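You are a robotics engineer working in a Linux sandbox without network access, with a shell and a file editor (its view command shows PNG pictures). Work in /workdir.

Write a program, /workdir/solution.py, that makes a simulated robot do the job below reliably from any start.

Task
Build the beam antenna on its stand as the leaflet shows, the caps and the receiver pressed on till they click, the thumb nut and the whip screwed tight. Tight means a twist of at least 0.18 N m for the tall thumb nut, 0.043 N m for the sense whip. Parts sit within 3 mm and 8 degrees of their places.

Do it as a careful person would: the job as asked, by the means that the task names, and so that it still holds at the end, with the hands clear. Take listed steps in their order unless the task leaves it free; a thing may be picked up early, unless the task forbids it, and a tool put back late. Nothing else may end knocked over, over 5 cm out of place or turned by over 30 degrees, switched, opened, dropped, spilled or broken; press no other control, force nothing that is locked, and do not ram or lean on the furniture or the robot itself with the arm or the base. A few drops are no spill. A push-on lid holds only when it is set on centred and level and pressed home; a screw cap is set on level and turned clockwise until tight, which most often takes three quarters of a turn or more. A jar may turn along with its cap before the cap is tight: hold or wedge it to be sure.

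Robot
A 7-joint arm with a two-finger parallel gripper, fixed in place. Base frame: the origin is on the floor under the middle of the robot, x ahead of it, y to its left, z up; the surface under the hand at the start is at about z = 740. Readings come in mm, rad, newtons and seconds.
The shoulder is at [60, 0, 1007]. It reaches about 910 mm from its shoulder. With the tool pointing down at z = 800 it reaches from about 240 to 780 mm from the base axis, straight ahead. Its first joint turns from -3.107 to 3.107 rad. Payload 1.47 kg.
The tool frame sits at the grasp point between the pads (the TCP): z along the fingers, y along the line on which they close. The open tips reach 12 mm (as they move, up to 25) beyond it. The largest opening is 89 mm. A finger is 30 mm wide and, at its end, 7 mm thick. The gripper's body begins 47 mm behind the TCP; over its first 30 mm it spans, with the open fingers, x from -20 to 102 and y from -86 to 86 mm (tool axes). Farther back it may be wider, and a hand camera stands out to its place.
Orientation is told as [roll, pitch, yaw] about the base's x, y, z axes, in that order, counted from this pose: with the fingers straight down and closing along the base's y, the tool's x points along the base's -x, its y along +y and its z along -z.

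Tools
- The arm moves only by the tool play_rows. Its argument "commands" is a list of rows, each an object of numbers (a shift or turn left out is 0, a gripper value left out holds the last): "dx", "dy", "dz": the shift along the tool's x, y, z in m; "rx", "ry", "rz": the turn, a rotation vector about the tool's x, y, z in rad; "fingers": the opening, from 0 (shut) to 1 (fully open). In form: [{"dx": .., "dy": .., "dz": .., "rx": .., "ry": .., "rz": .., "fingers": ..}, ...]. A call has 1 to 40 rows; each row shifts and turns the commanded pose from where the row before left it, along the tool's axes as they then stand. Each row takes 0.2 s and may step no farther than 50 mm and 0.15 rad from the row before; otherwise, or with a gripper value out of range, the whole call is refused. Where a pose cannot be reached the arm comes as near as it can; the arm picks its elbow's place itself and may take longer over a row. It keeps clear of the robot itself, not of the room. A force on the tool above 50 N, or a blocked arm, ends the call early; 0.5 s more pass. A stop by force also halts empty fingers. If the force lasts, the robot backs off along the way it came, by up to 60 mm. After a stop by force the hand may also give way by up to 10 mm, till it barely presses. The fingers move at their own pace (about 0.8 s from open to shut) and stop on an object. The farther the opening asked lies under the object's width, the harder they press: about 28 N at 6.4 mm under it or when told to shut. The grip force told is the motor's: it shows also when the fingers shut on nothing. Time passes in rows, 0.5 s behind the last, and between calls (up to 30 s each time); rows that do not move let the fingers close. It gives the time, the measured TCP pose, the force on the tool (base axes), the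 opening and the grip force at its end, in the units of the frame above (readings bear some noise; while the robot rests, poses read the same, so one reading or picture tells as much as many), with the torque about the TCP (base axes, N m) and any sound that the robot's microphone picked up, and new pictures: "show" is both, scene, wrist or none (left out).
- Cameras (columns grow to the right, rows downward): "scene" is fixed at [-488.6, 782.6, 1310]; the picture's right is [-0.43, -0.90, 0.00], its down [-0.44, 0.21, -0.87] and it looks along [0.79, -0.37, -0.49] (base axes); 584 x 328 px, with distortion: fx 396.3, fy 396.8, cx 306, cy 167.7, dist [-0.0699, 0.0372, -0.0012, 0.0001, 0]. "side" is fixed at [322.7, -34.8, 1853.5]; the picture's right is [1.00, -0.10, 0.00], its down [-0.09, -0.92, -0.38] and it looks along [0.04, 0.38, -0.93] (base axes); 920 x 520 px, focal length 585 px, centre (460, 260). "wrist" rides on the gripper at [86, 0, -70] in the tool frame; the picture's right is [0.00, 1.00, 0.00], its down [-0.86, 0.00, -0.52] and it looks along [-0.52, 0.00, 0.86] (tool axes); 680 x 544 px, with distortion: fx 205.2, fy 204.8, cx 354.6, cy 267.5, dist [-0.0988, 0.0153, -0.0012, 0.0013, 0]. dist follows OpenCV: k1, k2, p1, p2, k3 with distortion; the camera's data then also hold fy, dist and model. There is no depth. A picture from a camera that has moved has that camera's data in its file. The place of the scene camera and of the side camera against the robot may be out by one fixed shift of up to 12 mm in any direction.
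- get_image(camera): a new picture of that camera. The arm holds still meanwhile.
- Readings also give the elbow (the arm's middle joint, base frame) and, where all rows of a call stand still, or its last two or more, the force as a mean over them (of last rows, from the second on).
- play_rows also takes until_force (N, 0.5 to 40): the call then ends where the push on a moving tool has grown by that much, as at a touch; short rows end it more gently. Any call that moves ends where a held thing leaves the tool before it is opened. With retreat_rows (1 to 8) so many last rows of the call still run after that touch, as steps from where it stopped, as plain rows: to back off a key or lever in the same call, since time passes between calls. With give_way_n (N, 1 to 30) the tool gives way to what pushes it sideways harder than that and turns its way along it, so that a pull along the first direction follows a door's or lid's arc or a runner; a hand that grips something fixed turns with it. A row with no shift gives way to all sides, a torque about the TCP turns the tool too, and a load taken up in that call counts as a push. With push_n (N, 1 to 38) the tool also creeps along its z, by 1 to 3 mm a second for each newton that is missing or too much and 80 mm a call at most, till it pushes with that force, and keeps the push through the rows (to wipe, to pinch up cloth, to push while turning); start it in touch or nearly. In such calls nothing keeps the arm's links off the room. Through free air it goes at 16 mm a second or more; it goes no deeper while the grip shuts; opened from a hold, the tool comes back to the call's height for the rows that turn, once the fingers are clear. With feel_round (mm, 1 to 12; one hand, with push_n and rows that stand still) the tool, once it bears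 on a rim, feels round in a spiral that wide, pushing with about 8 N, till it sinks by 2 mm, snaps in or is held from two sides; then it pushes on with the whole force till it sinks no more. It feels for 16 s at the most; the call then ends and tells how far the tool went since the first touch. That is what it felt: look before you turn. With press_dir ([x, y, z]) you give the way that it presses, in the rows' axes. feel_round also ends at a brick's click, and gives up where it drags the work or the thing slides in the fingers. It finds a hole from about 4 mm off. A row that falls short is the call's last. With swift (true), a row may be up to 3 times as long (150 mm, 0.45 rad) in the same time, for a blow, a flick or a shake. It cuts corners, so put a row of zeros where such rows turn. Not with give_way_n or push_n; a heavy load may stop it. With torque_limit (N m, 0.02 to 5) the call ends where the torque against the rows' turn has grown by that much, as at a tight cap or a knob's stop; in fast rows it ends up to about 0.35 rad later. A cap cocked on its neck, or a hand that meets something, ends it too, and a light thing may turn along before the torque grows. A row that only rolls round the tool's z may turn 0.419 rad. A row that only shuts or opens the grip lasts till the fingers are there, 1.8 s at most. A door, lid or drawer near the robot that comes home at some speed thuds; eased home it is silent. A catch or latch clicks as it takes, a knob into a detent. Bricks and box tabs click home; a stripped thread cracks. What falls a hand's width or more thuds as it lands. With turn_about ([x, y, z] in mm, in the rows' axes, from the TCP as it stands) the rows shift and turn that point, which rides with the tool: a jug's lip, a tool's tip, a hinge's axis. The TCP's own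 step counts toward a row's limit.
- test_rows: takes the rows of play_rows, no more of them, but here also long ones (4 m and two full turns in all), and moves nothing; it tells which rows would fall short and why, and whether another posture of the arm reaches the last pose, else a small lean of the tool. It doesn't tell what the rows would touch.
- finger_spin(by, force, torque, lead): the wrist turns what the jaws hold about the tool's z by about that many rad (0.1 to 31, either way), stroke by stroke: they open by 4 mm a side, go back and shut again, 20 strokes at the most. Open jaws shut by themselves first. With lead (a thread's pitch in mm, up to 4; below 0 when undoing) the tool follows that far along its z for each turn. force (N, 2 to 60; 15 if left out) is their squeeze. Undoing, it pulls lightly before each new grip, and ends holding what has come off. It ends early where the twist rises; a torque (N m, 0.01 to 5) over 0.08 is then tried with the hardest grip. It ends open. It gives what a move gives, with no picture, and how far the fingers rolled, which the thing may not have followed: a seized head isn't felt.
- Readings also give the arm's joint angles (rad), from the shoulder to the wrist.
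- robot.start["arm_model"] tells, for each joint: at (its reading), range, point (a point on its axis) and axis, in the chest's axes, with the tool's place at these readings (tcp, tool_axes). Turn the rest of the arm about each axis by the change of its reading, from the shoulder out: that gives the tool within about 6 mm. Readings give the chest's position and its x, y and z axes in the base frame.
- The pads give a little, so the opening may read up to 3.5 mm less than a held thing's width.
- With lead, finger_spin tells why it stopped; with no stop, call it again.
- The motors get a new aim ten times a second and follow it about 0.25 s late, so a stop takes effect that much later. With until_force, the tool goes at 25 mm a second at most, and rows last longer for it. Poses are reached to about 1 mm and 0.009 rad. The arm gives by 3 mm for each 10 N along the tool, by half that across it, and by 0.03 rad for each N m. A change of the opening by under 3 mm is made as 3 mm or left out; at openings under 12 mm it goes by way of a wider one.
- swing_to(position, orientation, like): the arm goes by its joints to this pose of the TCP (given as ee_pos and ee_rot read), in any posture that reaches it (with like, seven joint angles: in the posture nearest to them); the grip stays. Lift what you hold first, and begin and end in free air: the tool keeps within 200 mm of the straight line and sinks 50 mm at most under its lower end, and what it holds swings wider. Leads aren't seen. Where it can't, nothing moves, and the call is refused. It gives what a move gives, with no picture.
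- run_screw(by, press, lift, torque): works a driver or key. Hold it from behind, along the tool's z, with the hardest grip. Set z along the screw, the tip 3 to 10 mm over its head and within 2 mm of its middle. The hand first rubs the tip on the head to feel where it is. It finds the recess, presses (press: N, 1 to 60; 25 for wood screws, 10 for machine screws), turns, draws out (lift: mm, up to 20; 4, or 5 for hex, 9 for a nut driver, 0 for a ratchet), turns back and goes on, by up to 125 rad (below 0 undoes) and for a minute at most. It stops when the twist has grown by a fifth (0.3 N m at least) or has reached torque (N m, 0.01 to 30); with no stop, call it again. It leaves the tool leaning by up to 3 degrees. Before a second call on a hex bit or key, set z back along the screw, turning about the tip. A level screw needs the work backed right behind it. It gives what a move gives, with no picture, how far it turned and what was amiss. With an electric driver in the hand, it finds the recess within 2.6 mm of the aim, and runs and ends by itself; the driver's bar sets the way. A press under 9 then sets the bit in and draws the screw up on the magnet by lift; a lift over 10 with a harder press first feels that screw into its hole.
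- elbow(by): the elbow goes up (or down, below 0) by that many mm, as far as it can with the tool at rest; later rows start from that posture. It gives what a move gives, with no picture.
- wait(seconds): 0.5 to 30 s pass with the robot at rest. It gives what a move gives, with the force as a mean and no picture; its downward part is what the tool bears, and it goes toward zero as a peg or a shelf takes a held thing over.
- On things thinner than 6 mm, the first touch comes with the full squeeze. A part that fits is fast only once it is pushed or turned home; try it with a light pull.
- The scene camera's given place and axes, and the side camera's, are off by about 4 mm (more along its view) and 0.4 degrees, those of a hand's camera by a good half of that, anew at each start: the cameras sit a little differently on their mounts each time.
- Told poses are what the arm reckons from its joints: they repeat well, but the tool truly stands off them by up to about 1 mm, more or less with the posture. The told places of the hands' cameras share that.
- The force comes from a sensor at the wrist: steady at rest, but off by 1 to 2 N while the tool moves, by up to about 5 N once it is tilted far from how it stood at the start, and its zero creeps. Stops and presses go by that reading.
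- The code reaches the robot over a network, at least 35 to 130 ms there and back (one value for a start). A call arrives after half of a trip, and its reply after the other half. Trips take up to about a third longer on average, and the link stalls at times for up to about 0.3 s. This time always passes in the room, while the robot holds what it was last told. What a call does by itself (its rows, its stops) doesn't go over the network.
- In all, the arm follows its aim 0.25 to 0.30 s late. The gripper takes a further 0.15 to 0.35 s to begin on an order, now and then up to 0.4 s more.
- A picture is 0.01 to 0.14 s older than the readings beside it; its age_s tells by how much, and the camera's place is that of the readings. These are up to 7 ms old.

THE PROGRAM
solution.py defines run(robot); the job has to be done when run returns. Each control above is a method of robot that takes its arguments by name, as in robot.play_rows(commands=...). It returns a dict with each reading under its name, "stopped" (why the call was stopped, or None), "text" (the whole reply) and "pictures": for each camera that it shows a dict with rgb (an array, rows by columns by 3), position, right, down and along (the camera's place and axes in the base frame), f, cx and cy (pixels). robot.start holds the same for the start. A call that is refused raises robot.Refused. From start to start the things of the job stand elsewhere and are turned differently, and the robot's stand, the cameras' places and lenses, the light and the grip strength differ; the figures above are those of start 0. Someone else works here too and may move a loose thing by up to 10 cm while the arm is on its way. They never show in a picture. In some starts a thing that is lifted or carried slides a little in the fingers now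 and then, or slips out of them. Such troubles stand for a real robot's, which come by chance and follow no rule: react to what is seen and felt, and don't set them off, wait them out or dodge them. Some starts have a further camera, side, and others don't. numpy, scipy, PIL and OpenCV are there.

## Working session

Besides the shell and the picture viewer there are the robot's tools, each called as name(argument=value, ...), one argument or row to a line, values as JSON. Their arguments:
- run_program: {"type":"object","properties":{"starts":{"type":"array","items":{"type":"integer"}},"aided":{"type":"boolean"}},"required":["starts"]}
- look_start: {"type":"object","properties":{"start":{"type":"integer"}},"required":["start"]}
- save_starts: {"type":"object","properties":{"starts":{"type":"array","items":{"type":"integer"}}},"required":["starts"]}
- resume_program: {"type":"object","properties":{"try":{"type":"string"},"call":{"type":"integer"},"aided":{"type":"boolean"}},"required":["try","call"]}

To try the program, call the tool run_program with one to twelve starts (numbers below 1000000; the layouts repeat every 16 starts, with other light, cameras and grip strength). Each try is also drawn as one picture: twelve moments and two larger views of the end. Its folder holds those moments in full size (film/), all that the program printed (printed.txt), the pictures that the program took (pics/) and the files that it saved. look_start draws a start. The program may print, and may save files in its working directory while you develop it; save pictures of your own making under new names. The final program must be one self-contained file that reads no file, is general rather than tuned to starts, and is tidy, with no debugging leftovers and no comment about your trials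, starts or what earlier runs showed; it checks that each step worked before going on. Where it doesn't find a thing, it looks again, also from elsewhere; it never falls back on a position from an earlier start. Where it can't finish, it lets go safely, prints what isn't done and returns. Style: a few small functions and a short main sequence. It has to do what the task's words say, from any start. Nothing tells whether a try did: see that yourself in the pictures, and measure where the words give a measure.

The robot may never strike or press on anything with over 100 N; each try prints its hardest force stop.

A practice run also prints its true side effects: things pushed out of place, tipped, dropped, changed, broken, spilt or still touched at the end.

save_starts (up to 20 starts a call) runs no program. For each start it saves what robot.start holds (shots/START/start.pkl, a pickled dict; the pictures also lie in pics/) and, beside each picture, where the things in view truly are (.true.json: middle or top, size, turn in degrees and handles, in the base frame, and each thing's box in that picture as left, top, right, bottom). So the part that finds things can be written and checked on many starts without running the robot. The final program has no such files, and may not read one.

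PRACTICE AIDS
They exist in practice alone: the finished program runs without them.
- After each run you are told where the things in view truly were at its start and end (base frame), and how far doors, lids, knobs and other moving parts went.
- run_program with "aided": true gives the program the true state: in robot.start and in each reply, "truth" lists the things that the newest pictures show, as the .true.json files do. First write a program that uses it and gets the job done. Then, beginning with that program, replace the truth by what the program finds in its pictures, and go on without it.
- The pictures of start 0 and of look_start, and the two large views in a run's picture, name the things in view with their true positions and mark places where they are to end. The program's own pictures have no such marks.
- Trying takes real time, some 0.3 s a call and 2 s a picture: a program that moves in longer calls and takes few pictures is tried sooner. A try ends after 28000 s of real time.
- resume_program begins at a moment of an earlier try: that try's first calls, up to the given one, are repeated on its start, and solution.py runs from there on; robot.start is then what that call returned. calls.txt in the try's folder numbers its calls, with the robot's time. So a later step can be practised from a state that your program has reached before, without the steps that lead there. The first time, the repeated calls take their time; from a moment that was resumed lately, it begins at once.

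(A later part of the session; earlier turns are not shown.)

run_program(
  starts=[0,4,5,6,7,8,9,10,12,13,14,15],
  aided=true,
)

```text
start 0: the program ran to its end; ended at 1186 s after 569 calls; force stops 0; side effects: none; picture: runs/034_start0/film.png
truly, at the start (base frame, mm): antenna boom middle [298.0, 303.0, 759.0], turned 140.0 degrees; blue antenna element middle [842.0, 338.0, 747.0], turned 47.0 degrees; red antenna element middle [537.0, 80.0, 747.0], turned 77.0 degrees; orange antenna element middle [598.0, 211.0, 747.0], turned 46.0 degrees; yellow antenna element middle [619.0, 133.0, 747.0], turned 45.0 degrees; green antenna element middle [740.0, 178.0, 747.0], turned -106.0 degrees; purple antenna element middle [628.0, 342.0, 747.0], turned -71.0 degrees; tall thumb nut middle [269.0, 614.0, 751.0], turned -128.0 degrees; push cap middle [100.0, 777.0, 747.0], turned 60.0 degrees; push cap middle [100.0, 712.0, 747.0], turned 67.0 degrees; push cap middle [6.0, 534.0, 747.0], turned -44.0 degrees; push cap middle [347.0, 686.0, 747.0], turned 165.0 degrees; push cap middle [185.0, 605.0, 747.0], turned 64.0 degrees; push cap middle [242.0, 499.0, 747.0], turned 162.0 degrees; signal receiver middle [273.0, 432.0, 756.0], turned -162.0 degrees; sense whip middle [332.0, 611.0, 747.0], turned -153.0 degrees
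truly, at the end (base frame, mm): antenna boom middle [436.0, 445.0, 809.0], turned -45.0 degrees; blue antenna element middle [342.0, 540.0, 813.0], turned 135.0 degrees; red antenna element middle [379.0, 503.0, 813.0], turned 135.0 degrees; orange antenna element middle [417.0, 465.0, 813.0], turned 135.0 degrees; yellow antenna element middle [478.0, 403.0, 813.0], turned 135.0 degrees; green antenna element middle [525.0, 356.0, 813.0], turned -45.0 degrees; purple antenna element middle [572.0, 309.0, 813.0], turned 135.0 degrees; tall thumb nut middle [447.0, 433.0, 823.0], turned -3.0 degrees; push cap middle [416.0, 465.0, 828.0], turned 38.0 degrees; push cap middle [525.0, 356.0, 828.0], turned 63.0 degrees; push cap middle [478.0, 403.0, 828.0], turned -77.0 degrees; push cap middle [571.0, 309.0, 828.0], turned -129.0 degrees; push cap middle [379.0, 503.0, 828.0], turned 34.0 degrees; push cap middle [342.0, 540.0, 828.0], turned 100.0 degrees; signal receiver middle [304.0, 579.0, 831.0], turned -45.0 degrees; sense whip middle [297.0, 585.0, 875.0], turned -64.0 degrees
The antenna is built.
calls 569 looks 74 sim 1186s real 1721s cpu 156s

start 4: the program ran to its end; ended at 1143 s after 514 calls; force stops 0; side effects: none; picture: runs/034_start4/film.png
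truly, at the start (base frame, mm): antenna boom middle [393.0, 53.0, 759.0], turned 95.0 degrees; blue antenna element middle [533.0, -124.0, 747.0], turned 142.0 degrees; red antenna element middle [301.0, -432.0, 747.0], turned 26.0 degrees; orange antenna element middle [699.0, -268.0, 747.0], turned -80.0 degrees; yellow antenna element middle [435.0, -320.0, 747.0], turned -15.0 degrees; green antenna element middle [526.0, -340.0, 747.0], turned 16.0 degrees; purple antenna element middle [321.0, -121.0, 747.0], turned -7.0 degrees; tall thumb nut middle [325.0, 157.0, 751.0], turned -63.0 degrees; push cap middle [294.0, 495.0, 747.0], turned -42.0 degrees; push cap middle [317.0, -8.0, 747.0], turned -73.0 degrees; push cap middle [522.0, 184.0, 747.0], turned -22.0 degrees; push cap middle [441.0, 311.0, 747.0], turned -2.0 degrees; push cap middle [569.0, 188.0, 747.0], turned 37.0 degrees; push cap middle [294.0, 315.0, 747.0], turned 172.0 degrees; signal receiver middle [510.0, 275.0, 756.0], turned -123.0 degrees; sense whip middle [508.0, 529.0, 747.0], turned 40.0 degrees
truly, at the end (base frame, mm): antenna boom middle [523.0, 57.0, 809.0], turned -90.0 degrees; blue antenna element middle [522.0, 191.0, 813.0], turned 90.0 degrees; red antenna element middle [523.0, 138.0, 813.0], turned 90.0 degrees; orange antenna element middle [523.0, 85.0, 813.0], turned -90.0 degrees; yellow antenna element middle [523.0, -4.0, 813.0], turned 90.0 degrees; green antenna element middle [524.0, -70.0, 813.0], turned 90.0 degrees; purple antenna element middle [524.0, -136.0, 813.0], turned 90.0 degrees; tall thumb nut middle [523.0, 40.0, 823.0], turned 10.0 degrees; push cap middle [524.0, -135.0, 828.0], turned -47.0 degrees; push cap middle [522.0, 138.0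, 828.0], turned -73.0 degrees; push cap middle [524.0, -69.0, 828.0], turned -18.0 degrees; push cap middle [522.0, 191.0, 828.0], turned 14.0 degrees; push cap middle [523.0, -3.0, 828.0], turned -38.0 degrees; push cap middle [523.0, 85.0, 828.0], turned 139.0 degrees; signal receiver middle [522.0, 245.0, 831.0], turned -90.0 degrees; sense whip middle [521.0, 254.0, 875.0], turned 126.0 degrees
The antenna is built.
calls 514 looks 71 sim 1143s real 1557s cpu 138s

start 5: the program ran to its end; ended at 1191 s after 569 calls; force stops 0; side effects: none; picture: runs/034_start5/film.png
truly, at the start (base frame, mm): antenna boom middle [347.0, -30.0, 759.0], turned 80.0 degrees; blue antenna element middle [544.0, -191.0, 747.0], turned -92.0 degrees; red antenna element middle [309.0, -390.0, 747.0], turned 24.0 degrees; orange antenna element middle [804.0, -197.0, 747.0], turned 132.0 degrees; yellow antenna element middle [417.0, -391.0, 747.0], turned 167.0 degrees; green antenna element middle [627.0, -350.0, 747.0], turned -176.0 degrees; purple antenna element middle [521.0, -106.0, 747.0], turned 53.0 degrees; tall thumb nut middle [369.0, 472.0, 751.0], turned -85.0 degrees; push cap middle [345.0, 553.0, 747.0], turned -115.0 degrees; push cap middle [402.0, 356.0, 747.0], turned 130.0 degrees; push cap middle [557.0, 209.0, 747.0], turned 24.0 degrees; push cap middle [556.0, 287.0, 747.0], turned 101.0 degrees; push cap middle [620.0, 374.0, 747.0], turned -169.0 degrees; push cap middle [643.0, 466.0, 747.0], turned 177.0 degrees; signal receiver middle [429.0, 297.0, 758.0], turned -39.0 degrees; sense whip middle [550.0, 479.0, 747.0], turned -167.0 degrees
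truly, at the end (base frame, mm): antenna boom middle [523.0, 56.0, 809.0], turned -90.0 degrees; blue antenna element middle [524.0, 191.0, 813.0], turned -90.0 degrees; red antenna element middle [523.0, 138.0, 813.0], turned 90.0 degrees; orange antenna element middle [523.0, 85.0, 813.0], turned 90.0 degrees; yellow antenna element middle [523.0, -4.0, 813.0], turned -90.0 degrees; green antenna element middle [523.0, -69.0, 813.0], turned -90.0 degrees; purple antenna element middle [523.0, -135.0, 813.0], turned 90.0 degrees; tall thumb nut middle [523.0, 40.0, 823.0], turned 154.0 degrees; push cap middle [523.0, -136.0, 828.0], turned -162.0 degrees; push cap middle [523.0, 137.0, 828.0], turned 41.0 degrees; push cap middle [523.0, -4.0, 828.0], turned 81.0 degrees; push cap middle [523.0, 190.0, 828.0], turned 104.0 degrees; push cap middle [523.0, 84.0, 828.0], turned -179.0 degrees; push cap middle [523.0, -70.0, 828.0], turned -159.0 degrees; signal receiver middle [523.0, 244.0, 831.0], turned -90.0 degrees; sense whip middle [523.0, 253.0, 875.0], turned 126.0 degrees
Starting the step anew: [call 361 grasp step 9] the fingers missed the cap
The antenna is built.
calls 569 looks 80 sim 1191s real 1694s cpu 149s

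start 6: the program ran to its end; ended at 1273 s after 603 calls; force stops 0; side effects: none; picture: runs/034_start6/film.png
truly, at the start (base frame, mm): antenna boom middle [306.0, 233.0, 759.0], turned 130.0 degrees; blue antenna element middle [808.0, 297.0, 747.0], turned 52.0 degrees; red antenna element middle [611.0, 156.0, 747.0], turned -139.0 degrees; orange antenna element middle [406.0, 250.0, 747.0], turned 40.0 degrees; yellow antenna element middle [569.0, 107.0, 747.0], turned 43.0 degrees; green antenna element middle [533.0, 353.0, 747.0], turned -175.0 degrees; purple antenna element middle [676.0, 244.0, 747.0], turned -159.0 degrees; tall thumb nut middle [269.0, 703.0, 751.0], turned 65.0 degrees; push cap middle [3.0, 619.0, 747.0], turned -158.0 degrees; push cap middle [175.0, 775.0, 747.0], turned 70.0 degrees; push cap middle [476.0, 500.0, 747.0], turned -65.0 degrees; push cap middle [258.0, 390.0, 747.0], turned -150.0 degrees; push cap middle [95.0, 393.0, 747.0], turned -10.0 degrees; push cap middle [265.0, 509.0, 747.0], turned 51.0 degrees; signal receiver middle [162.0, 646.0, 760.0], turned -44.0 degrees; sense whip middle [66.0, 666.0, 747.0], turned -64.0 degrees
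truly, at the end (base frame, mm): antenna boom middle [365.0, 445.0, 809.0], turned -45.0 degrees; blue antenna element middle [270.0, 539.0, 813.0], turned 135.0 degrees; red antenna element middle [308.0, 502.0, 813.0], turned -45.0 degrees; orange antenna element middle [345.0, 465.0, 813.0], turned -45.0 degrees; yellow antenna element middle [408.0, 403.0, 813.0], turned 135.0 degrees; green antenna element middle [455.0, 357.0, 813.0], turned 135.0 degrees; purple antenna element middle [502.0, 310.0, 813.0], turned 135.0 degrees; tall thumb nut middle [377.0, 433.0, 823.0], turned -103.0 degrees; push cap middle [408.0, 403.0, 828.0], turned -137.0 degrees; push cap middle [455.0, 356.0, 828.0], turned 80.0 degrees; push cap middle [308.0, 502.0, 828.0], turned -114.0 degrees; push cap middle [270.0, 539.0, 828.0], turned 58.0 degrees; push cap middle [345.0, 464.0, 828.0], turned -47.0 degrees; push cap middle [502.0, 310.0, 828.0], turned 154.0 degrees; signal receiver middle [232.0, 576.0, 834.0], turned 135.0 degrees; sense whip middle [50.0, 686.0, 769.0], turned -144.0 degrees
Starting the step anew: [call 479 squeeze step 14] the receiver did not click
Starting the step anew: [call 507 mount_next step 14] the receiver is not to be seen
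Starting the step anew: [call 523 grasp step 14] there is no way to take the receiver
Starting the step anew: [call 540 grasp step 14] there is no way to take the receiver
Starting the step anew: [call 558 locate step 14] the receiver is not where it was
Starting the step anew: [call 576 grasp step 14] there is no way to take the receiver
Starting the step anew: [call 602 mount_next step 14] the receiver is not to be seen
Not mounted: receiver, whip
calls 603 looks 109 sim 1273s real 1818s cpu 240s

start 7: the program ran to its end; ended at 667 s after 249 calls; force stops 0; side effects: none; picture: runs/034_start7/film.png
truly, at the start (base frame, mm): antenna boom middle [338.0, 228.0, 759.0], turned -47.0 degrees; blue antenna element middle [535.0, 270.0, 747.0], turned -24.0 degrees; red antenna element middle [496.0, 132.0, 747.0], turned 42.0 degrees; orange antenna element middle [726.0, 195.0, 747.0], turned 45.0 degrees; yellow antenna element middle [798.0, 286.0, 747.0], turned 70.0 degrees; green antenna element middle [698.0, 68.0, 747.0], turned -170.0 degrees; purple antenna element middle [561.0, -24.0, 747.0], turned 91.0 degrees; tall thumb nut middle [255.0, 243.0, 751.0], turned 33.0 degrees; push cap middle [89.0, 423.0, 747.0], turned 45.0 degrees; push cap middle [260.0, 403.0, 747.0], turned -123.0 degrees; push cap middle [259.0, 482.0, 747.0], turned -132.0 degrees; push cap middle [-94.0, 607.0, 747.0], turned -43.0 degrees; push cap middle [44.0, 519.0, 747.0], turned -144.0 degrees; push cap middle [362.0, 539.0, 747.0], turned -61.0 degrees; signal receiver middle [66.0, 666.0, 760.0], turned 1.0 degrees; sense whip middle [-1.0, 591.0, 747.0], turned -176.0 degrees
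truly, at the end (base frame, mm): antenna boom middle [401.0, 410.0, 809.0], turned -45.0 degrees; blue antenna element middle [617.0, 100.0, 747.0], turned -30.0 degrees; red antenna element middle [496.0, 132.0, 747.0], turned 42.0 degrees; orange antenna element middle [726.0, 195.0, 747.0], turned 45.0 degrees; yellow antenna element middle [624.0, -104.0, 747.0], turned 120.0 degrees; green antenna element middle [698.0, 68.0, 747.0], turned -170.0 degrees; purple antenna element middle [561.0, -24.0, 747.0], turned 91.0 degrees; tall thumb nut middle [434.0, 318.0, 751.0], turned -31.0 degrees; push cap middle [89.0, 423.0, 747.0], turned 45.0 degrees; push cap middle [347.0, 302.0, 747.0], turned -103.0 degrees; push cap middle [-35.0, 668.0, 747.0], turned -88.0 degrees; push cap middle [-94.0, 607.0, 747.0], turned -43.0 degrees; push cap middle [44.0, 519.0, 747.0], turned -144.0 degrees; push cap middle [388.0, 262.0, 747.0], turned -161.0 degrees; signal receiver middle [-3.0, 521.0, 762.0], turned 91.0 degrees; sense whip middle [-19.0, 602.0, 769.0], turned -152.0 degrees
Starting the step anew: [call 172 carry step 1] the held thing left the tool; the commanded pose is now the measured one
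Starting the step anew: [call 186 mount_next step 1] there is no way to take the thumb nut
Starting the step anew: [call 199 mount_next step 1] there is no way to take the thumb nut
Starting the step anew: [call 211 mount_next step 1] there is no way to take the thumb nut
Starting the step anew: [call 223 mount_next step 1] there is no way to take the thumb nut
Starting the step anew: [call 236 mount_next step 1] there is no way to take the thumb nut
Starting the step anew: [call 248 mount_next step 1] there is no way to take the thumb nut
Not mounted: thumb nut, blue element, red element, orange element, yellow element, green element, purple element, cap, cap, cap, cap, cap, cap, receiver, whip
calls 249 looks 58 sim 667s real 1662s cpu 635s

start 8: the program ran to its end; ended at 1299 s after 507 calls; force stops 0; side effects: none; picture: runs/034_start8/film.png
truly, at the start (base frame, mm): antenna boom middle [417.0, 116.0, 759.0], turned -92.0 degrees; blue antenna element middle [638.0, -279.0, 747.0], turned -87.0 degrees; red antenna element middle [535.0, -29.0, 747.0], turned -88.0 degrees; orange antenna element middle [816.0, -124.0, 747.0], turned 98.0 degrees; yellow antenna element middle [378.0, -223.0, 747.0], turned -16.0 degrees; green antenna element middle [535.0, -140.0, 747.0], turned 164.0 degrees; purple antenna element middle [323.0, 38.0, 747.0], turned -38.0 degrees; tall thumb nut middle [574.0, 346.0, 751.0], turned -82.0 degrees; push cap middle [536.0, 619.0, 747.0], turned 146.0 degrees; push cap middle [388.0, 590.0, 747.0], turned -175.0 degrees; push cap middle [488.0, 357.0, 747.0], turned -75.0 degrees; push cap middle [454.0, 573.0, 747.0], turned 167.0 degrees; push cap middle [434.0, 407.0, 747.0], turned -147.0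 degrees; push cap middle [731.0, 552.0, 747.0], turned -115.0 degrees; signal receiver middle [551.0, 269.0, 756.0], turned -105.0 degrees; sense whip middle [370.0, 534.0, 747.0], turned -4.0 degrees
truly, at the end (base frame, mm): antenna boom middle [523.0, 125.0, 809.0], turned 91.0 degrees; blue antenna element middle [640.0, -280.0, 747.0], turned -88.0 degrees; red antenna element middle [456.0, -253.0, 747.0], turned -180.0 degrees; orange antenna element middle [386.0, -363.0, 747.0], turned 60.0 degrees; yellow antenna element middle [378.0, -223.0, 747.0], turned -16.0 degrees; green antenna element middle [517.0, -126.0, 747.0], turned -120.0 degrees; purple antenna element middle [323.0, 38.0, 747.0], turned -38.0 degrees; tall thumb nut middle [523.0, 140.0, 823.0], turned -147.0 degrees; push cap middle [300.0, 603.0, 747.0], turned 152.0 degrees; push cap middle [388.0, 590.0, 747.0], turned -175.0 degrees; push cap middle [299.0, 480.0, 747.0], turned -7.0 degrees; push cap middle [454.0, 573.0, 747.0], turned 167.0 degrees; push cap middle [434.0, 407.0, 747.0], turned -147.0 degrees; push cap middle [630.0, -100.0, 747.0], turned -85.0 degrees; signal receiver middle [515.0, -216.0, 756.0], turned -90.0 degrees; sense whip middle [377.0, 503.0, 769.0], turned -48.0 degrees
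Starting the step anew: [call 258 insert step 0] the boom does not go on
Starting the step anew: [call 333 insert step 2] the antenna is not where it was
Starting the step anew: [call 359 carry step 2] stopped in row 5: the held thing left the tool; the commanded pose is now the measured one
Starting the step anew: [call 384 insert step 2] the antenna is not where it was
Starting the step anew: [call 413 insert step 2] the antenna is not where it was
Starting the step anew: [call 442 insert step 2] the antenna is not where it was
Starting the step anew: [call 471 insert step 2] the antenna is not where it was
Starting the step anew: [call 500 insert step 2] the antenna is not where it was
Not mounted: blue element, red element, orange element, yellow element, green element, purple element, cap, cap, cap, cap, cap, cap, receiver, whip
calls 507 looks 82 sim 1299s real 1753s cpu 277s

start 9: the program ran to its end; ended at 1181 s after 551 calls; force stops 0; side effects: none; picture: runs/034_start9/film.png
truly, at the start (base frame, mm): antenna boom middle [303.0, 205.0, 759.0], turned 145.0 degrees; blue antenna element middle [716.0, 45.0, 747.0], turned 53.0 degrees; red antenna element middle [549.0, -65.0, 747.0], turned 45.0 degrees; orange antenna element middle [831.0, 171.0, 747.0], turned -174.0 degrees; yellow antenna element middle [683.0, 3.0, 747.0], turned 47.0 degrees; green antenna element middle [649.0, 253.0, 747.0], turned -10.0 degrees; purple antenna element middle [626.0, -56.0, 747.0], turned 45.0 degrees; tall thumb nut middle [143.0, 487.0, 751.0], turned 163.0 degrees; push cap middle [60.0, 542.0, 747.0], turned 130.0 degrees; push cap middle [114.0, 415.0, 747.0], turned 114.0 degrees; push cap middle [45.0, 621.0, 747.0],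 turned 29.0 degrees; push cap middle [398.0, 410.0, 747.0], turned 31.0 degrees; push cap middle [326.0, 353.0, 747.0], turned 153.0 degrees; push cap middle [357.0, 594.0, 747.0], turned 37.0 degrees; signal receiver middle [45.0, 476.0, 756.0], turned 173.0 degrees; sense whip middle [213.0, 420.0, 747.0], turned 89.0 degrees
truly, at the end (base frame, mm): antenna boom middle [471.0, 339.0, 809.0], turned -45.0 degrees; blue antenna element middle [377.0, 434.0, 813.0], turned 135.0 degrees; red antenna element middle [414.0, 397.0, 813.0], turned 135.0 degrees; orange antenna element middle [452.0, 359.0, 813.0], turned 135.0 degrees; yellow antenna element middle [514.0, 297.0, 813.0], turned 135.0 degrees; green antenna element middle [561.0, 251.0, 813.0], turned -45.0 degrees; purple antenna element middle [608.0, 204.0, 813.0], turned 135.0 degrees; tall thumb nut middle [483.0, 328.0, 823.0], turned -123.0 degrees; push cap middle [561.0, 251.0, 828.0], turned 123.0 degrees; push cap middle [514.0, 297.0, 828.0], turned 107.0 degrees; push cap middle [608.0, 204.0, 828.0], turned 0.0 degrees; push cap middle [414.0, 396.0, 828.0], turned -79.0 degrees; push cap middle [451.0, 359.0, 828.0], turned 169.0 degrees; push cap middle [376.0, 434.0, 828.0], turned 58.0 degrees; signal receiver middle [338.0, 472.0, 831.0], turned -45.0 degrees; sense whip middle [331.0, 478.0, 875.0], turned -66.0 degrees
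Starting the step anew: [call 74 grasp step 0] there is no way to take the cap
The antenna is built.
calls 551 looks 77 sim 1181s real 1626s cpu 155s

start 10: the program ran to its end; ended at 1941 s after 935 calls; force stops 0; side effects: none; picture: runs/034_start10/film.png
truly, at the start (base frame, mm): antenna boom middle [362.0, 195.0, 759.0], turned 100.0 degrees; blue antenna element middle [582.0, 18.0, 747.0], turned 76.0 degrees; red antenna element middle [464.0, 110.0, 747.0], turned 179.0 degrees; orange antenna element middle [761.0, -121.0, 747.0], turned 51.0 degrees; yellow antenna element middle [505.0, -185.0, 747.0], turned 15.0 degrees; green antenna element middle [610.0, -106.0, 747.0], turned 4.0 degrees; purple antenna element middle [419.0, -135.0, 747.0], turned 9.0 degrees; tall thumb nut middle [487.0, 606.0, 751.0], turned -99.0 degrees; push cap middle [598.0, 367.0, 747.0], turned 91.0 degrees; push cap middle [349.0, 633.0, 747.0], turned -57.0 degrees; push cap middle [361.0, 545.0, 747.0], turned 27.0 degrees; push cap middle [465.0, 293.0, 747.0], turned -17.0 degrees; push cap middle [583.0, 448.0, 747.0], turned 89.0 degrees; push cap middle [698.0, 361.0, 747.0], turned 131.0 degrees; signal receiver middle [648.0, 396.0, 756.0], turned 91.0 degrees; sense whip middle [566.0, 307.0, 747.0], turned -76.0 degrees
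truly, at the end (base frame, mm): antenna boom middle [572.0, 207.0, 809.0], turned -89.0 degrees; blue antenna element middle [570.0, 340.0, 813.0], turned 91.0 degrees; red antenna element middle [571.0, 287.0, 813.0], turned 91.0 degrees; orange antenna element middle [572.0, 234.0, 813.0], turned 91.0 degrees; yellow antenna element middle [574.0, 147.0, 813.0], turned 91.0 degrees; green antenna element middle [575.0, 81.0, 813.0], turned 91.0 degrees; purple antenna element middle [576.0, 15.0, 813.0], turned 91.0 degrees; tall thumb nut middle [573.0, 190.0, 823.0], turned -49.0 degrees; push cap middle [571.0, 288.0, 828.0], turned -141.0 degrees; push cap middle [576.0, 15.0, 828.0], turned -90.0 degrees; push cap middle [573.0, 147.0, 828.0], turned -9.0 degrees; push cap middle [572.0, 235.0, 828.0], turned -42.0 degrees; push cap middle [570.0, 341.0, 828.0], turned 18.0 degrees; push cap middle [575.0, 81.0, 828.0], turned 88.0 degrees; signal receiver middle [400.0, 265.0, 762.0], turned 25.0 degrees; sense whip middle [688.0, -42.0, 769.0], turned 134.0 degrees
Starting the step anew: [call 268 insert step 0] the boom does not go on
Starting the step anew: [call 574 grasp step 11] the fingers missed the cap
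Starting the step anew: [call 748 insert step 14] the receiver does not go on
Starting the step anew: [call 791 grasp step 14] the fingers missed the receiver
Starting the step anew: [call 815 carry step 14] it found no way there; nothing moved
Starting the step anew: [call 844 carry step 14] it found no way there; nothing moved
Starting the step anew: [call 872 carry step 14] it found no way there; nothing moved
Starting the step anew: [call 900 carry step 14] it found no way there; nothing moved
Starting the step anew: [call 929 carry step 14] it found no way there; nothing moved
Not mounted: receiver, whip
calls 935 looks 125 sim 1941s real 2598s cpu 409s

start 12: the program ran to its end; ended at 1175 s after 530 calls; force stops 0; side effects: none; picture: runs/034_start12/film.png
truly, at the start (base frame, mm): antenna boom middle [376.0, -86.0, 759.0], turned -91.0 degrees; blue antenna element middle [519.0, -448.0, 747.0], turned -151.0 degrees; red antenna element middle [310.0, -444.0, 747.0], turned -9.0 degrees; orange antenna element middle [605.0, -455.0, 747.0], turned -177.0 degrees; yellow antenna element middle [283.0, -201.0, 747.0], turned -36.0 degrees; green antenna element middle [555.0, -264.0, 747.0], turned -117.0 degrees; purple antenna element middle [397.0, -413.0, 747.0], turned -15.0 degrees; tall thumb nut middle [427.0, 163.0, 751.0], turned -35.0 degrees; push cap middle [433.0, 267.0, 747.0], turned 106.0 degrees; push cap middle [380.0, 211.0, 747.0], turned -70.0 degrees; push cap middle [540.0, 40.0, 747.0], turned 40.0 degrees; push cap middle [364.0, 305.0, 747.0], turned -81.0 degrees; push cap middle [294.0, 241.0, 747.0], turned 122.0 degrees; push cap middle [630.0, -26.0, 747.0], turned 19.0 degrees; signal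 receiver middle [434.0, 378.0, 756.0], turned 85.0 degrees; sense whip middle [296.0, 158.0, 747.0], turned -37.0 degrees
truly, at the end (base frame, mm): antenna boom middle [523.0, -44.0, 809.0], turned -90.0 degrees; blue antenna element middle [524.0, 90.0, 813.0], turned -90.0 degrees; red antenna element middle [524.0, 37.0, 813.0], turned 90.0 degrees; orange antenna element middle [523.0, -16.0, 813.0], turned 90.0 degrees; yellow antenna element middle [523.0, -104.0, 813.0], turned -90.0 degrees; green antenna element middle [523.0, -170.0, 813.0], turned 90.0 degrees; purple antenna element middle [522.0, -236.0, 813.0], turned 90.0 degrees; tall thumb nut middle [523.0, -60.0, 823.0], turned 8.0 degrees; push cap middle [524.0, 37.0, 828.0], turned 85.0 degrees; push cap middle [524.0, 90.0, 828.0], turned -43.0 degrees; push cap middle [522.0, -236.0, 828.0], turned -179.0 degrees; push cap middle [522.0, -170.0, 828.0], turned -99.0 degrees; push cap middle [523.0, -104.0, 828.0], turned 113.0 degrees; push cap middle [523.0, -16.0, 828.0], turned -167.0 degrees; signal receiver middle [524.0, 144.0, 831.0], turned -90.0 degrees; sense whip middle [524.0, 153.0, 875.0], turned 119.0 degrees
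Starting the step anew: [call 257 grasp step 8] there is no way to take the cap
Starting the step anew: [call 456 carry step 14] stopped in row 5: the held thing left the tool; the commanded pose is now the measured one
The antenna is built.
calls 530 looks 81 sim 1174s real 1779s cpu 208s

start 13: the program ran to its end; ended at 750 s after 294 calls; force stops 0; side effects: none; picture: runs/034_start13/film.png
truly, at the start (base frame, mm): antenna boom middle [272.0, 109.0, 759.0], turned -94.0 degrees; blue antenna element middle [537.0, -319.0, 747.0], turned 17.0 degrees; red antenna element middle [321.0, -356.0, 747.0], turned 11.0 degrees; orange antenna element middle [802.0, -317.0, 747.0], turned -100.0 degrees; yellow antenna element middle [481.0, -164.0, 747.0], turned -98.0 degrees; green antenna element middle [609.0, -184.0, 747.0], turned 3.0 degrees; purple antenna element middle [457.0, -288.0, 747.0], turned 3.0 degrees; tall thumb nut middle [433.0, 425.0, 751.0], turned -138.0 degrees; push cap middle [382.0, 341.0, 747.0], turned -39.0 degrees; push cap middle [503.0, 158.0, 747.0], turned -81.0 degrees; push cap middle [672.0, 381.0, 747.0], turned 173.0 degrees; push cap middle [459.0, 308.0, 747.0], turned -74.0 degrees; push cap middle [435.0, 358.0, 747.0], turned 102.0 degrees; push cap middle [325.0, 121.0, 747.0], turned 179.0 degrees; signal receiver middle [612.0, 258.0, 756.0], turned -85.0 degrees; sense whip middle [515.0, 221.0, 747.0], turned -91.0 degrees
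truly, at the end (base frame, mm): antenna boom middle [272.0, 109.0, 759.0], turned -94.0 degrees; blue antenna element middle [537.0, -319.0, 747.0], turned 17.0 degrees; red antenna element middle [321.0, -356.0, 747.0], turned 11.0 degrees; orange antenna element middle [374.0, -242.0, 747.0], turned 180.0 degrees; yellow antenna element middle [383.0, -89.0, 747.0], turned -150.0 degrees; green antenna element middle [609.0, -184.0, 747.0], turned 3.0 degrees; purple antenna element middle [457.0, -288.0, 747.0], turned 3.0 degrees; tall thumb nut middle [331.0, 416.0, 757.0], turned 150.0 degrees; push cap middle [382.0, 341.0, 747.0], turned -39.0 degrees; push cap middle [377.0, 57.0, 747.0], turned -37.0 degrees; push cap middle [413.0, 437.0, 747.0], turned -161.0 degrees; push cap middle [459.0, 308.0, 747.0], turned -74.0 degrees; push cap middle [435.0, 358.0, 747.0], turned 102.0 degrees; push cap middle [325.0, 121.0, 747.0], turned 179.0 degrees; signal receiver middle [287.0, 479.0, 756.0], turned -30.0 degrees; sense whip middle [519.0, 226.0, 747.0], turned -164.0 degrees
Starting the step anew: [call 125 carry step 0] it found no way there; nothing moved
Starting the step anew: [call 152 carry step 0] it found no way there; nothing moved
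Starting the step anew: [call 179 carry step 0] it found no way there; nothing moved
Starting the step anew: [call 206 carry step 0] it found no way there; nothing moved
Starting the step anew: [call 233 carry step 0] it found no way there; nothing moved
Starting the step anew: [call 260 carry step 0] it found no way there; nothing moved
Starting the step anew: [call 288 carry step 0] it found no way there; nothing moved
Not mounted: boom, thumb nut, blue element, red element, orange element, yellow element, green element, purple element, cap, cap, cap, cap, cap, cap, receiver, whip
calls 294 looks 57 sim 750s real 1250s cpu 289s

start 14: the program ran to its end; ended at 1342 s after 590 calls; force stops 0; side effects: none; picture: runs/034_start14/film.png
truly, at the start (base frame, mm): antenna boom middle [350.0, 19.0, 759.0], turned -91.0 degrees; blue antenna element middle [424.0, -173.0, 747.0], turned 7.0 degrees; red antenna element middle [291.0, -307.0, 747.0], turned -169.0 degrees; orange antenna element middle [631.0, -98.0, 747.0], turned 175.0 degrees; yellow antenna element middle [523.0, -121.0, 747.0], turned 47.0 degrees; green antenna element middle [684.0, -376.0, 747.0], turned -4.0 degrees; purple antenna element middle [457.0, -385.0, 747.0], turned -139.0 degrees; tall thumb nut middle [558.0, 191.0, 751.0], turned 128.0 degrees; push cap middle [654.0, 396.0, 747.0], turned 0.0 degrees; push cap middle [285.0, 181.0, 747.0], turned 45.0 degrees; push cap middle [401.0, 200.0, 747.0], turned 79.0 degrees; push cap middle [380.0, 371.0, 747.0], turned 57.0 degrees; push cap middle [500.0, 288.0, 747.0], turned 8.0 degrees; push cap middle [349.0, 452.0, 747.0], turned 86.0 degrees; signal receiver middle [531.0, 437.0, 760.0], turned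 10.0 degrees; sense whip middle [445.0, 387.0, 747.0], turned 107.0 degrees
truly, at the end (base frame, mm): antenna boom middle [523.0, 56.0, 809.0], turned -90.0 degrees; blue antenna element middle [523.0, 190.0, 813.0], turned 90.0 degrees; red antenna element middle [523.0, 138.0, 813.0], turned -90.0 degrees; orange antenna element middle [523.0, 85.0, 813.0], turned 90.0 degrees; yellow antenna element middle [523.0, -4.0, 813.0], turned 90.0 degrees; green antenna element middle [524.0, -70.0, 813.0], turned 90.0 degrees; purple antenna element middle [524.0, -135.0, 813.0], turned -90.0 degrees; tall thumb nut middle [523.0, 40.0, 823.0], turned 134.0 degrees; push cap middle [523.0, -70.0, 828.0], turned 4.0 degrees; push cap middle [523.0, 137.0, 828.0], turned 37.0 degrees; push cap middle [522.0, 190.0, 828.0], turned -25.0 degrees; push cap middle [523.0, 84.0, 828.0], turned 29.0 degrees; push cap middle [524.0, -136.0, 828.0], turned 80.0 degrees; push cap middle [523.0, -4.0, 828.0], turned 67.0 degrees; signal receiver middle [522.0, 244.0, 831.0], turned -90.0 degrees; sense whip middle [522.0, 253.0, 875.0], turned 118.0 degrees
Starting the step anew: [call 29 carry step 0] a place is out of reach
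Starting the step anew: [call 70 grasp step 0] the thumb nut does not stay put
The antenna is built.
calls 590 looks 88 sim 1342s real 1861s cpu 208s

start 15: the program ran to its end; ended at 1331 s after 645 calls; force stops 0; side effects: none; picture: runs/034_start15/film.png
truly, at the start (base frame, mm): antenna boom middle [330.0, -183.0, 759.0], turned 90.0 degrees; blue antenna element middle [480.0, -482.0, 747.0], turned -164.0 degrees; red antenna element middle [352.0, -492.0, 747.0], turned 151.0 degrees; orange antenna element middle [646.0, -526.0, 747.0], turned -157.0 degrees; yellow antenna element middle [441.0, -356.0, 747.0], turned -85.0 degrees; green antenna element middle [750.0, -385.0, 747.0], turned -112.0 degrees; purple antenna element middle [561.0, -277.0, 747.0], turned -82.0 degrees; tall thumb nut middle [622.0, -6.0, 751.0], turned -6.0 degrees; push cap middle [391.0, 273.0, 747.0], turned 38.0 degrees; push cap middle [674.0, 302.0, 747.0], turned -67.0 degrees; push cap middle [293.0, 200.0, 747.0], turned 13.0 degrees; push cap middle [470.0, 188.0, 747.0], turned 43.0 degrees; push cap middle [491.0, 89.0, 747.0], turned 46.0 degrees; push cap middle [583.0, 89.0, 747.0], turned -162.0 degrees; signal receiver middle [657.0, 168.0, 756.0], turned 79.0 degrees; sense whip middle [315.0, 82.0, 747.0], turned 66.0 degrees
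truly, at the end (base frame, mm): antenna boom middle [523.0, -94.0, 809.0], turned -91.0 degrees; blue antenna element middle [526.0, 40.0, 813.0], turned -91.0 degrees; red antenna element middle [525.0, -13.0, 813.0], turned -91.0 degrees; orange antenna element middle [524.0, -66.0, 813.0], turned 89.0 degrees; yellow antenna element middle [522.0, -154.0, 813.0], turned -91.0 degrees; green antenna element middle [521.0, -220.0, 813.0], turned -91.0 degrees; purple antenna element middle [520.0, -286.0, 813.0], turned -91.0 degrees; tall thumb nut middle [523.0, -110.0, 823.0], turned 80.0 degrees; push cap middle [524.0, -66.0, 828.0], turned 23.0 degrees; push cap middle [522.0, -154.0, 828.0], turned -93.0 degrees; push cap middle [525.0, -13.0, 828.0], turned -6.0 degrees; push cap middle [526.0, 40.0, 828.0], turned 38.0 degrees; push cap middle [521.0, -220.0, 828.0], turned 168.0 degrees; push cap middle [520.0, -286.0, 828.0], turned 176.0 degrees; signal receiver middle [527.0, 94.0, 831.0], turned -91.0 degrees; sense whip middle [527.0, 103.0, 875.0], turned 43.0 degrees
Starting the step anew: [call 248 insert step 0] the boom does not go on
The antenna is built.
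calls 645 looks 80 sim 1331s real 1823s cpu 161s
```

```bash
cd /workdir
python3 dev/summ.py 034 | cut -c1-330; cat dev/lg.sh
```

```text
034_start0 restaged 9 snapN 8,9,9,8,9,9 ['snap55.7'] tq 4 retries {'yellow@259': 10, 'green@293': 10} carr:0.14(cap@124) inseA:0.51(stand@556) inspA:0.49(stand@515) insp:0.31(cap@515)
034_start4 restaged 7 snapN 8,8,9,10,8,9 ['snap55.4'] tq 4 retries {'yellow@234': 2, 'green@252': 3, 'purple@273': 4} carr:0.15(cap@443) inseA:0.47(stand@501) inspA:0.51(stand@458) insp:0.29(cap@375)
034_start5 restaged 9 snapN 9,9,9,10,9,9 ['snap55.6'] tq 4 retries {'yellow@244': 3, 'green@265': 3, 'purple@286': 4} carr:0.17(cap@110) inseA:0.39(stand@158) inspA:0.49(stand@191) insp:0.43(cap@512)
034_start6 restaged 7 snapN 10,9,10,10,9,9 ['nosnap65.2'] tq 2 retries {'blue@161': 5, 'yellow@220': 4, 'green@242': 2, 'receiver@441': 5} carr:-0.10(cap@94) inseA:0.53(stand@145) inspA:0.48(stand@471) insp:0.43(receiver@471)
034_start7 restaged 8 snapN  ['thud@172'] tq 0 retries {} carr:0.27(cap@78) inseA:0.72(stand@157) inspA:0.69(stand@162) insp:0.59(boom@162)
034_start8 restaged 9 snapN  ['thud@359'] tq 2 retries {'boom@165': 40} carr:0.03(cap@113) inseA:0.20(stand@384) inspA:0.40(stand@321) insp:0.61(boom@293)
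034_start9 restaged 8 snapN 6,9,8,10,8,8 ['snap55.6'] tq 4 retries {'boom@150': 4, 'blue@201': 2, 'orange@236': 2, 'yellow@254': 2, 'green@272': 9} carr:0.26(cap@336) inseA:0.51(stand@477) inspA:0.58(stand@201) insp:0.36(cap@352)
034_start10 restaged 13 snapN 10,10,10,9,11,10 ['refused@814', 'refused@815', 'refused@843', 'refused@844', 'refused@871', 'refused@872', 'refused@899', 'refused@900', 'refused@928', 'refused@929'] tq 2 retries {'boom@176': 40, 'blue@347': 4, 'orange@388': 3, 'yellow@411': 2, 'green@429': 3, 'purple@450': 4, 'receiver@665': 28} 
034_start12 restaged 6 snapN 8,9,9,10,9,9 ['snap56.1'] tq 4 retries {'receiver@470': 4} carr:0.23(cap@281) inseA:0.52(stand@127) inspA:0.56(stand@143) insp:0.33(cap@389)
034_start13 restaged 13 snapN  ['refused@124', 'refused@125', 'refused@151', 'refused@152', 'refused@178', 'refused@179', 'refused@205', 'refused@206', 'refused@232', 'refused@233', 'refused@259', 'refused@260', 'refused@287', 'refused@288'] tq 0 retries {} carr:-0.04(cap@95)
034_start14 restaged 9 snapN 9,8,8,9,9,10 ['snap56.0'] tq 4 retries {'blue@247': 6, 'yellow@309': 2, 'green@328': 3, 'purple@349': 3} carr:0.25(receiver@183) inseA:0.39(stand@214) inspA:0.54(stand@533) insp:0.25(cap@533)
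034_start15 restaged 8 snapN 8,7,8,9,7,8 ['snap55.7'] tq 4 retries {'boom@155': 40, 'boom@265': 2, 'green@382': 2, 'purple@402': 4} carr:0.21(cap@575) inseA:0.47(stand@604) inspA:0.51(stand@592) insp:0.30(cap@592)
#!/bin/bash
# dev/lg.sh RUN FROM TO : log lines of these calls, without the survey's detail
awk -v a=$2 -v b=$3 '$1>=a && $1<=b' /workdir/runs/$1*/log.txt | grep -v " cands \(stand\|leaf\|hold\|boom\|.* element\)\|fit study_stand\|fit over_seat\| look [0-9]*$\|MAKE_READY" | grep -v "^ *[0-9]* *[0-9.]*    [a-z][a-z ]* \[" | sed 's/^ *\([0-9]*\) *[0-9.]* */\1 /' | cut -c1-${4:-190}
```

```bash
cd /workdir; grep -n "fit study\|offset\| stand \[\|leaflet \[" runs/034_start8/log.txt | cut -c1-170 | head -30; grep -n "MOUNT_NEXT boom" runs/034_start8/log.txt
```

```text
45:  18   61.3      fit study_stand leaflet 0.87 [691.0 223.7 740.8] y-80.1 t0.0 moved [-0.54 -0.55  0.28] turned 0.1 
46:  18   61.3      fit study_stand boom 0.81 [416.4 100.2 740.3] y-91.8 t0.6 moved [-0.1  -0.05  0.01] turned 0.2 
47:  18   61.3      fit study_stand holder 0.63 [553.5 494.8 740.1] y-89.8 t0.3 moved [-0.81 -0.35 -0.23] turned 0.2 
48:  18   61.3      fit study_stand stand 0.44 [523.6 140.2 740.0] y-82.3 t0.1 moved [-0.03 -0.05  0.01] turned 0.8 
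49:  18   61.3      fit study_stand cap 0.88 [488.9 357.5 739.7] y159.1 t0.0 moved [-0.63 -0.78 -0.17] turned 21.8 
50:  18   61.3      fit study_stand cap 0.87 [453.6 574.0 739.8] y161.8 t0.0 moved [-0.55 -0.83 -0.12] turned 10.3 
51:  18   61.3      fit study_stand cap 0.79 [434.3 408.5 739.8] y-176.1 t0.0 moved [-0.86 -0.62 -0.12] turned 8.3 
52:  18   61.3      fit study_stand cap 0.86 [388.0 590.6 739.8] y-179.2 t0.0 moved [-0.52 -0.63 -0.1 ] turned 4.2 
53:  18   61.3      fit study_stand cap 0.78 [536.0 619.3 739.9] y-146.7 t0.0 moved [-0.73 -0.88 -0.09] turned 8.7 
54:  18   61.3      fit study_stand green element 0.79 [536.1 -139.2 740.1] y163.9 t0.0 moved [0.06 0.1  0.12] turned 0.0 
55:  18   61.3      fit study_stand whip 0.76 [341.1 537.5 748.4] y85.4 t93.1 moved [-0.62 -0.38  0.06] turned 0.2 
56:  18   61.3      fit study_stand thumb nut 0.74 [577.3 329.6 747.1] y-171.7 t78.0 moved [-0.39 -0.43 -0.13] turned 0.7 
57:  18   61.3      fit study_stand blue element 0.80 [639.0 -278.5 740.5] y93.1 t0.1 moved [-0.12  0.04 -0.06] turned 0.0 
58:  18   61.3      fit study_stand red element 0.72 [535.5 -28.4 740.8] y92.4 t0.2 moved [-0.04  0.04  0.13] turned 0.1 
59:  18   61.3      fit study_stand yellow element 0.74 [378.1 -222.8 740.1] y163.8 t0.0 moved [0.04 0.03 0.05] turned 0.0 
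60:  18   61.3      fit study_stand purple element 0.76 [323.1 38.1 740.1] y142.0 t0.1 moved [-0.01 -0.06 -0.02] turned 0.0 
61:  18   61.3      fit study_stand cap 0.80 [730.9 552.7 739.9] y-179.5 t0.0 moved [-1.41 -1.24 -0.08] turned 6.0 
62:  18   61.3      fit study_stand orange element 0.73 [817.1 -123.2 740.3] y98.2 t0.1 moved [ 0.12 -0.02 -0.06] turned 0.0 
63:  18   61.3      fit study_stand receiver 0.49 [565.7 265.6 756.1] y-104.9 t90.0 moved [-0.75 -0.39 -0.01] turned 0.1 
64:  18   61.3    offset [ 0.8  -1.5   0.73 -0.07 -0.04  0.46] missing []
66:  18   61.3    leaflet [691.0 223.7 740.8] y-80.1 t0.0
69:  18   61.3    stand [523.6 140.2 740.0] y-82.3 t0.1
530: 276  519.1    offset [ 0.8  -1.5   0.73 -0.07 -0.04  0.46] missing []
532: 276  519.1    leaflet [691.0 223.7 740.8] y-80.1 t0.0
533: 276  519.1    stand [523.7 140.5 740.5] y-89.1 t0.1
725: 350  853.2    offset [ 0.8  -1.5   0.73 -0.07 -0.04  0.46] missing []
727: 350  853.2    leaflet [691.0 223.7 740.8] y-80.1 t0.0
728: 350  853.2    stand [523.9 141.0 740.5] y-89.3 t0.1
818: 372  911.7    offset [ 0.8  -1.5   0.73 -0.07 -0.04  0.46] missing []
820: 372  911.7    leaflet [691.0 223.7 740.8] y-80.1 t0.0
376: 165  354.2  MOUNT_NEXT boom
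568: 276  519.1  MOUNT_NEXT boom
```

```bash
cd /workdir; grep -h " stand \[" runs/034_start*/log.txt | awk '$1<30' | cut -c1-80 | paste - - ; dev/lg.sh 034_start8 165 182 200 | head -40; dev/lg.sh 034_start8 256 293 220 | grep -v "^[0-9]* \. \|cands\|over_seat" | cut -c1-200; grep "cands boom" runs/034_start8/log.txt | cut -c1-220
```

```text
  18   55.1    stand [447.4 433.6 739.4] y-45.0 t0.0	  19   55.9    stand [573.9 190.5 740.8] y-79.6 t0.2
  19   58.6    stand [523.0 -59.7 740.0] y-90.4 t0.1	  18   58.2    stand [524.3 39.7 740.8] y-89.4 t0.1
  20   61.1    stand [523.5 39.7 740.0] y-89.9 t0.1	  19   57.9    stand [523.3 -110.7 739.9] y-95.1 t0.1
  19   59.5    stand [522.9 39.5 739.5] y-89.9 t0.1	  20   59.2    stand [523.3 39.6 740.4] y-90.1 t0.0
  19   61.1    stand [377.0 434.3 740.1] y-44.6 t0.2	  18   52.9    stand [411.9 398.3 739.8] y-45.1 t0.1
  18   61.3    stand [523.6 140.2 740.0] y-82.3 t0.1	  17   57.0    stand [483.5 327.3 740.3] y-50.5 t0.1
165 . play_ n2 [389.1 480.4 825.2] y120.1 t64.0 F [0.  1.1 0.7] o 23.9 0.0
165 MOUNT_NEXT boom
165 GRASP boom[416.4 100.2 740.3] y-91.8 t0.6
166 . play_ n3 [389.6 481.1 899.0] y120.0 t63.9 F [0.1 1.2 0.4] o 23.9 0.0
167 . play_ n1 o30 [389.9 481.2 899.1] y120.1 t64.0 F [0.5 1.4 0.2] o 29.9 0.0
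168 . swing [397.9 312.7 883.3] y101.7 t32.0 F [0.3 1.3 0.2] o 29.9 0.0 [ 0.49  0.14  0.03  2.17  0.66  1.02 -1.73]
169 . swing [418.4 150.5 900.4] y88.1 t0.5 F [0.2 1.2 0.8] o 29.9 0.1 [ 0.42 -0.18 -0.02  2.43  0.    0.89 -1.14]
170 . play_ n3 [417.9 149.9 813.8] y88.1 t0.6 F [0.  1.2 0.6] o 29.9 0.1
170 LOCATE boom[416.4 100.2 740.3] y-91.8 t0.6
171 . play_ n1 look [418.4 150.7 813.6] y88.1 t0.5 F [0.1 1.2 0.7] o 29.9 0.1
171 search boom 0.61 [416.5 100.3 740.4] y-91.8 t0.4 moved [0.08 0.06 0.08] TRUTH err [0.08 0.31 0.37] yaw -92.0
171 search boom 0.54 [419.2 188.9 740.3] y-91.7 t0.1 moved [-0.11 -0.51  0.26]
171 search boom 0.54 [421.3 253.7 739.9] y-91.8 t0.4 moved [ 0.37 12.66 -0.08]
172 . play_ n1 [418.3 150.7 813.6] y88.1 t0.5 F [0.1 0.9 0.6] o 29.9 0.0
173 . play_ n9 F4 [418.0 150.4 768.6] y88.1 t0.5 F [0.4 1.1 0.5] o 29.9 0.2
174 . play_ n1 o0 [417.8 150.3 768.7] y88.1 t0.5 F [0.1 0.8 0.9] o 16.1 28.3
174 plan width 16 grip [-50.0 -0.0 28.4] y180.0 t0.2 target [523.5 140.3 790.0] y-82.3 t0.1
174 INSERT
174 CARRY
175 . play_ n5 [417.2 150.1 904.7] y88.1 t0.5 F [ 0.5  1.2 -1. ] o 16.1 28.0
176 . swing [515.9 189.6 903.4] y97.6 t0.1 F [ 0.1  1.2 -1.2] o 16.1 27.1 [ 0.4   0.15 -0.01  2.05  0.    0.94 -1.31]
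177 . play_ n2 [516.4 190.1 855.1] y97.6 t0.2 F [-0.5  1.  -0.8] o 16.1 27.9
178 . play_ n1 look [517.7 189.8 855.9] y97.6 t0.1 F [ 0.2  1.3 -0.8] o 16.1 28.2
178 fit carry boom 0.43 [524.6 139.9 827.5] y-82.3 t0.4 moved [ 0.17 -0.27 -0.12] turned 0.1 TRUTH err [ 0.34 -0.15  0.43] yaw -82.0 tilt 1
178 fit insert stand 0.66 [523.7 139.9 740.1] y-82.3 t0.1 moved [ 0.12 -0.3   0.04] turned 0.1 
179 . play_ n1 [516.6 190.3 846.2] y97.6 t0.1 F [ 0.2  1.  -1. ] o 16.1 27.8
180 . play_ n15 F4 [517.0 190.1 829.8] y97.6 t0.2 F [0.3 1.1 0.4] o 16.1 28.1 stopped in row 11: the force on the tool changed by as much as was ask
181 . play_ n7 F4 [517.1 190.1 829.8] y97.6 t0.2 F [0.4 0.8 0.6] o 16.1 27.9 stopped in row 3: the force on the tool changed by as much as was aske
182 . play_ n1 [516.5 190.2 846.4] y97.6 t0.1 F [ 0.   1.2 -1.3] o 16.1 27.4
258 SETBACK the boom does not go on
258 LET_GO
261 RELEASE
264 SURVEY
264 LOOK_ROUND
276 fit survey stand 0.55 [523.7 140.5 740.5] y-89.1 t0.1 moved [0.04 0.61 0.46] turned 6.8 
276 LAY_OUT
276 MOUNT_NEXT boom
276 GRASP boom[415.1 88.8 739.9] y88.2 t0.1
280 LOCATE boom[415.1 88.8 739.9] y88.2 t0.1
281 search boom 0.61 [415.3 99.9 740.2] y88.2 t0.2 moved [ 0.27 11.05  0.27]
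281 search boom 0.54 [413.2 33.1 740.1] y88.2 t0.3 moved [0.11 3.54 0.04]
281 search boom 0.36 [411.1 -31.9 740.2] y88.2 t0.1 moved [-0.03 -0.62  0.11]
284 plan width 16 grip [-50.0 0.0 28.2] y-0.0 t0.2 target [523.7 140.6 790.5] y-89.1 t0.1
284 INSERT
284 CARRY
288 fit carry boom 0.51 [524.0 141.6 828.6] y-89.1 t0.1 moved [0.16 0.87 0.87] turned 0.1 
288 fit insert stand 0.75 [523.6 140.8 740.6] y-89.4 t0.2 moved [-0.11  0.23  0.09] turned 0.4 
290 RELEASE
292 INSPECT boom[523.4 140.8 790.6] y-89.4 t0.2
293 fit inspect stand 0.62 [523.5 140.9 740.7] y-90.1 t0.4 moved [-0.15  0.17  0.04] turned 0.7 
293 fit inspect boom 0.61 [523.7 141.0 790.2] y-89.4 t0.5 moved [ 0.48 -0.11 -0.44] turned 0.7 
293 MOUNT_NEXT thumb nut
293 GRASP thumb nut[331.9 202.7 740.0] y154.1 t0.0
  12   21.6    cands boom 0.79:[417.5 100.5 740.2] y-91.7 t0.1 0.48:[416.9 90.5 740.0] y88.3 t0.0 0.32:[414.9 30.6 739.9] y88.1 t0.0
 171  362.7        cands boom 0.46:[419.3 189.4 740.0] y-91.8 t0.0 0.42:[421.0 241.0 740.0] y-91.8 t0.0
 276  519.1    cands boom 0.40:[415.1 88.8 739.9] y88.2 t0.1 0.30:[413.2 34.2 740.0] y88.0 t0.1 0.15:[408.7 -41.4 739.9] y-93.1 t0.1
 281  554.7        cands boom 0.43:[413.1 29.6 740.0] y88.2 t0.1 0.25:[411.2 -31.3 740.0] y88.2 t0.0
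```

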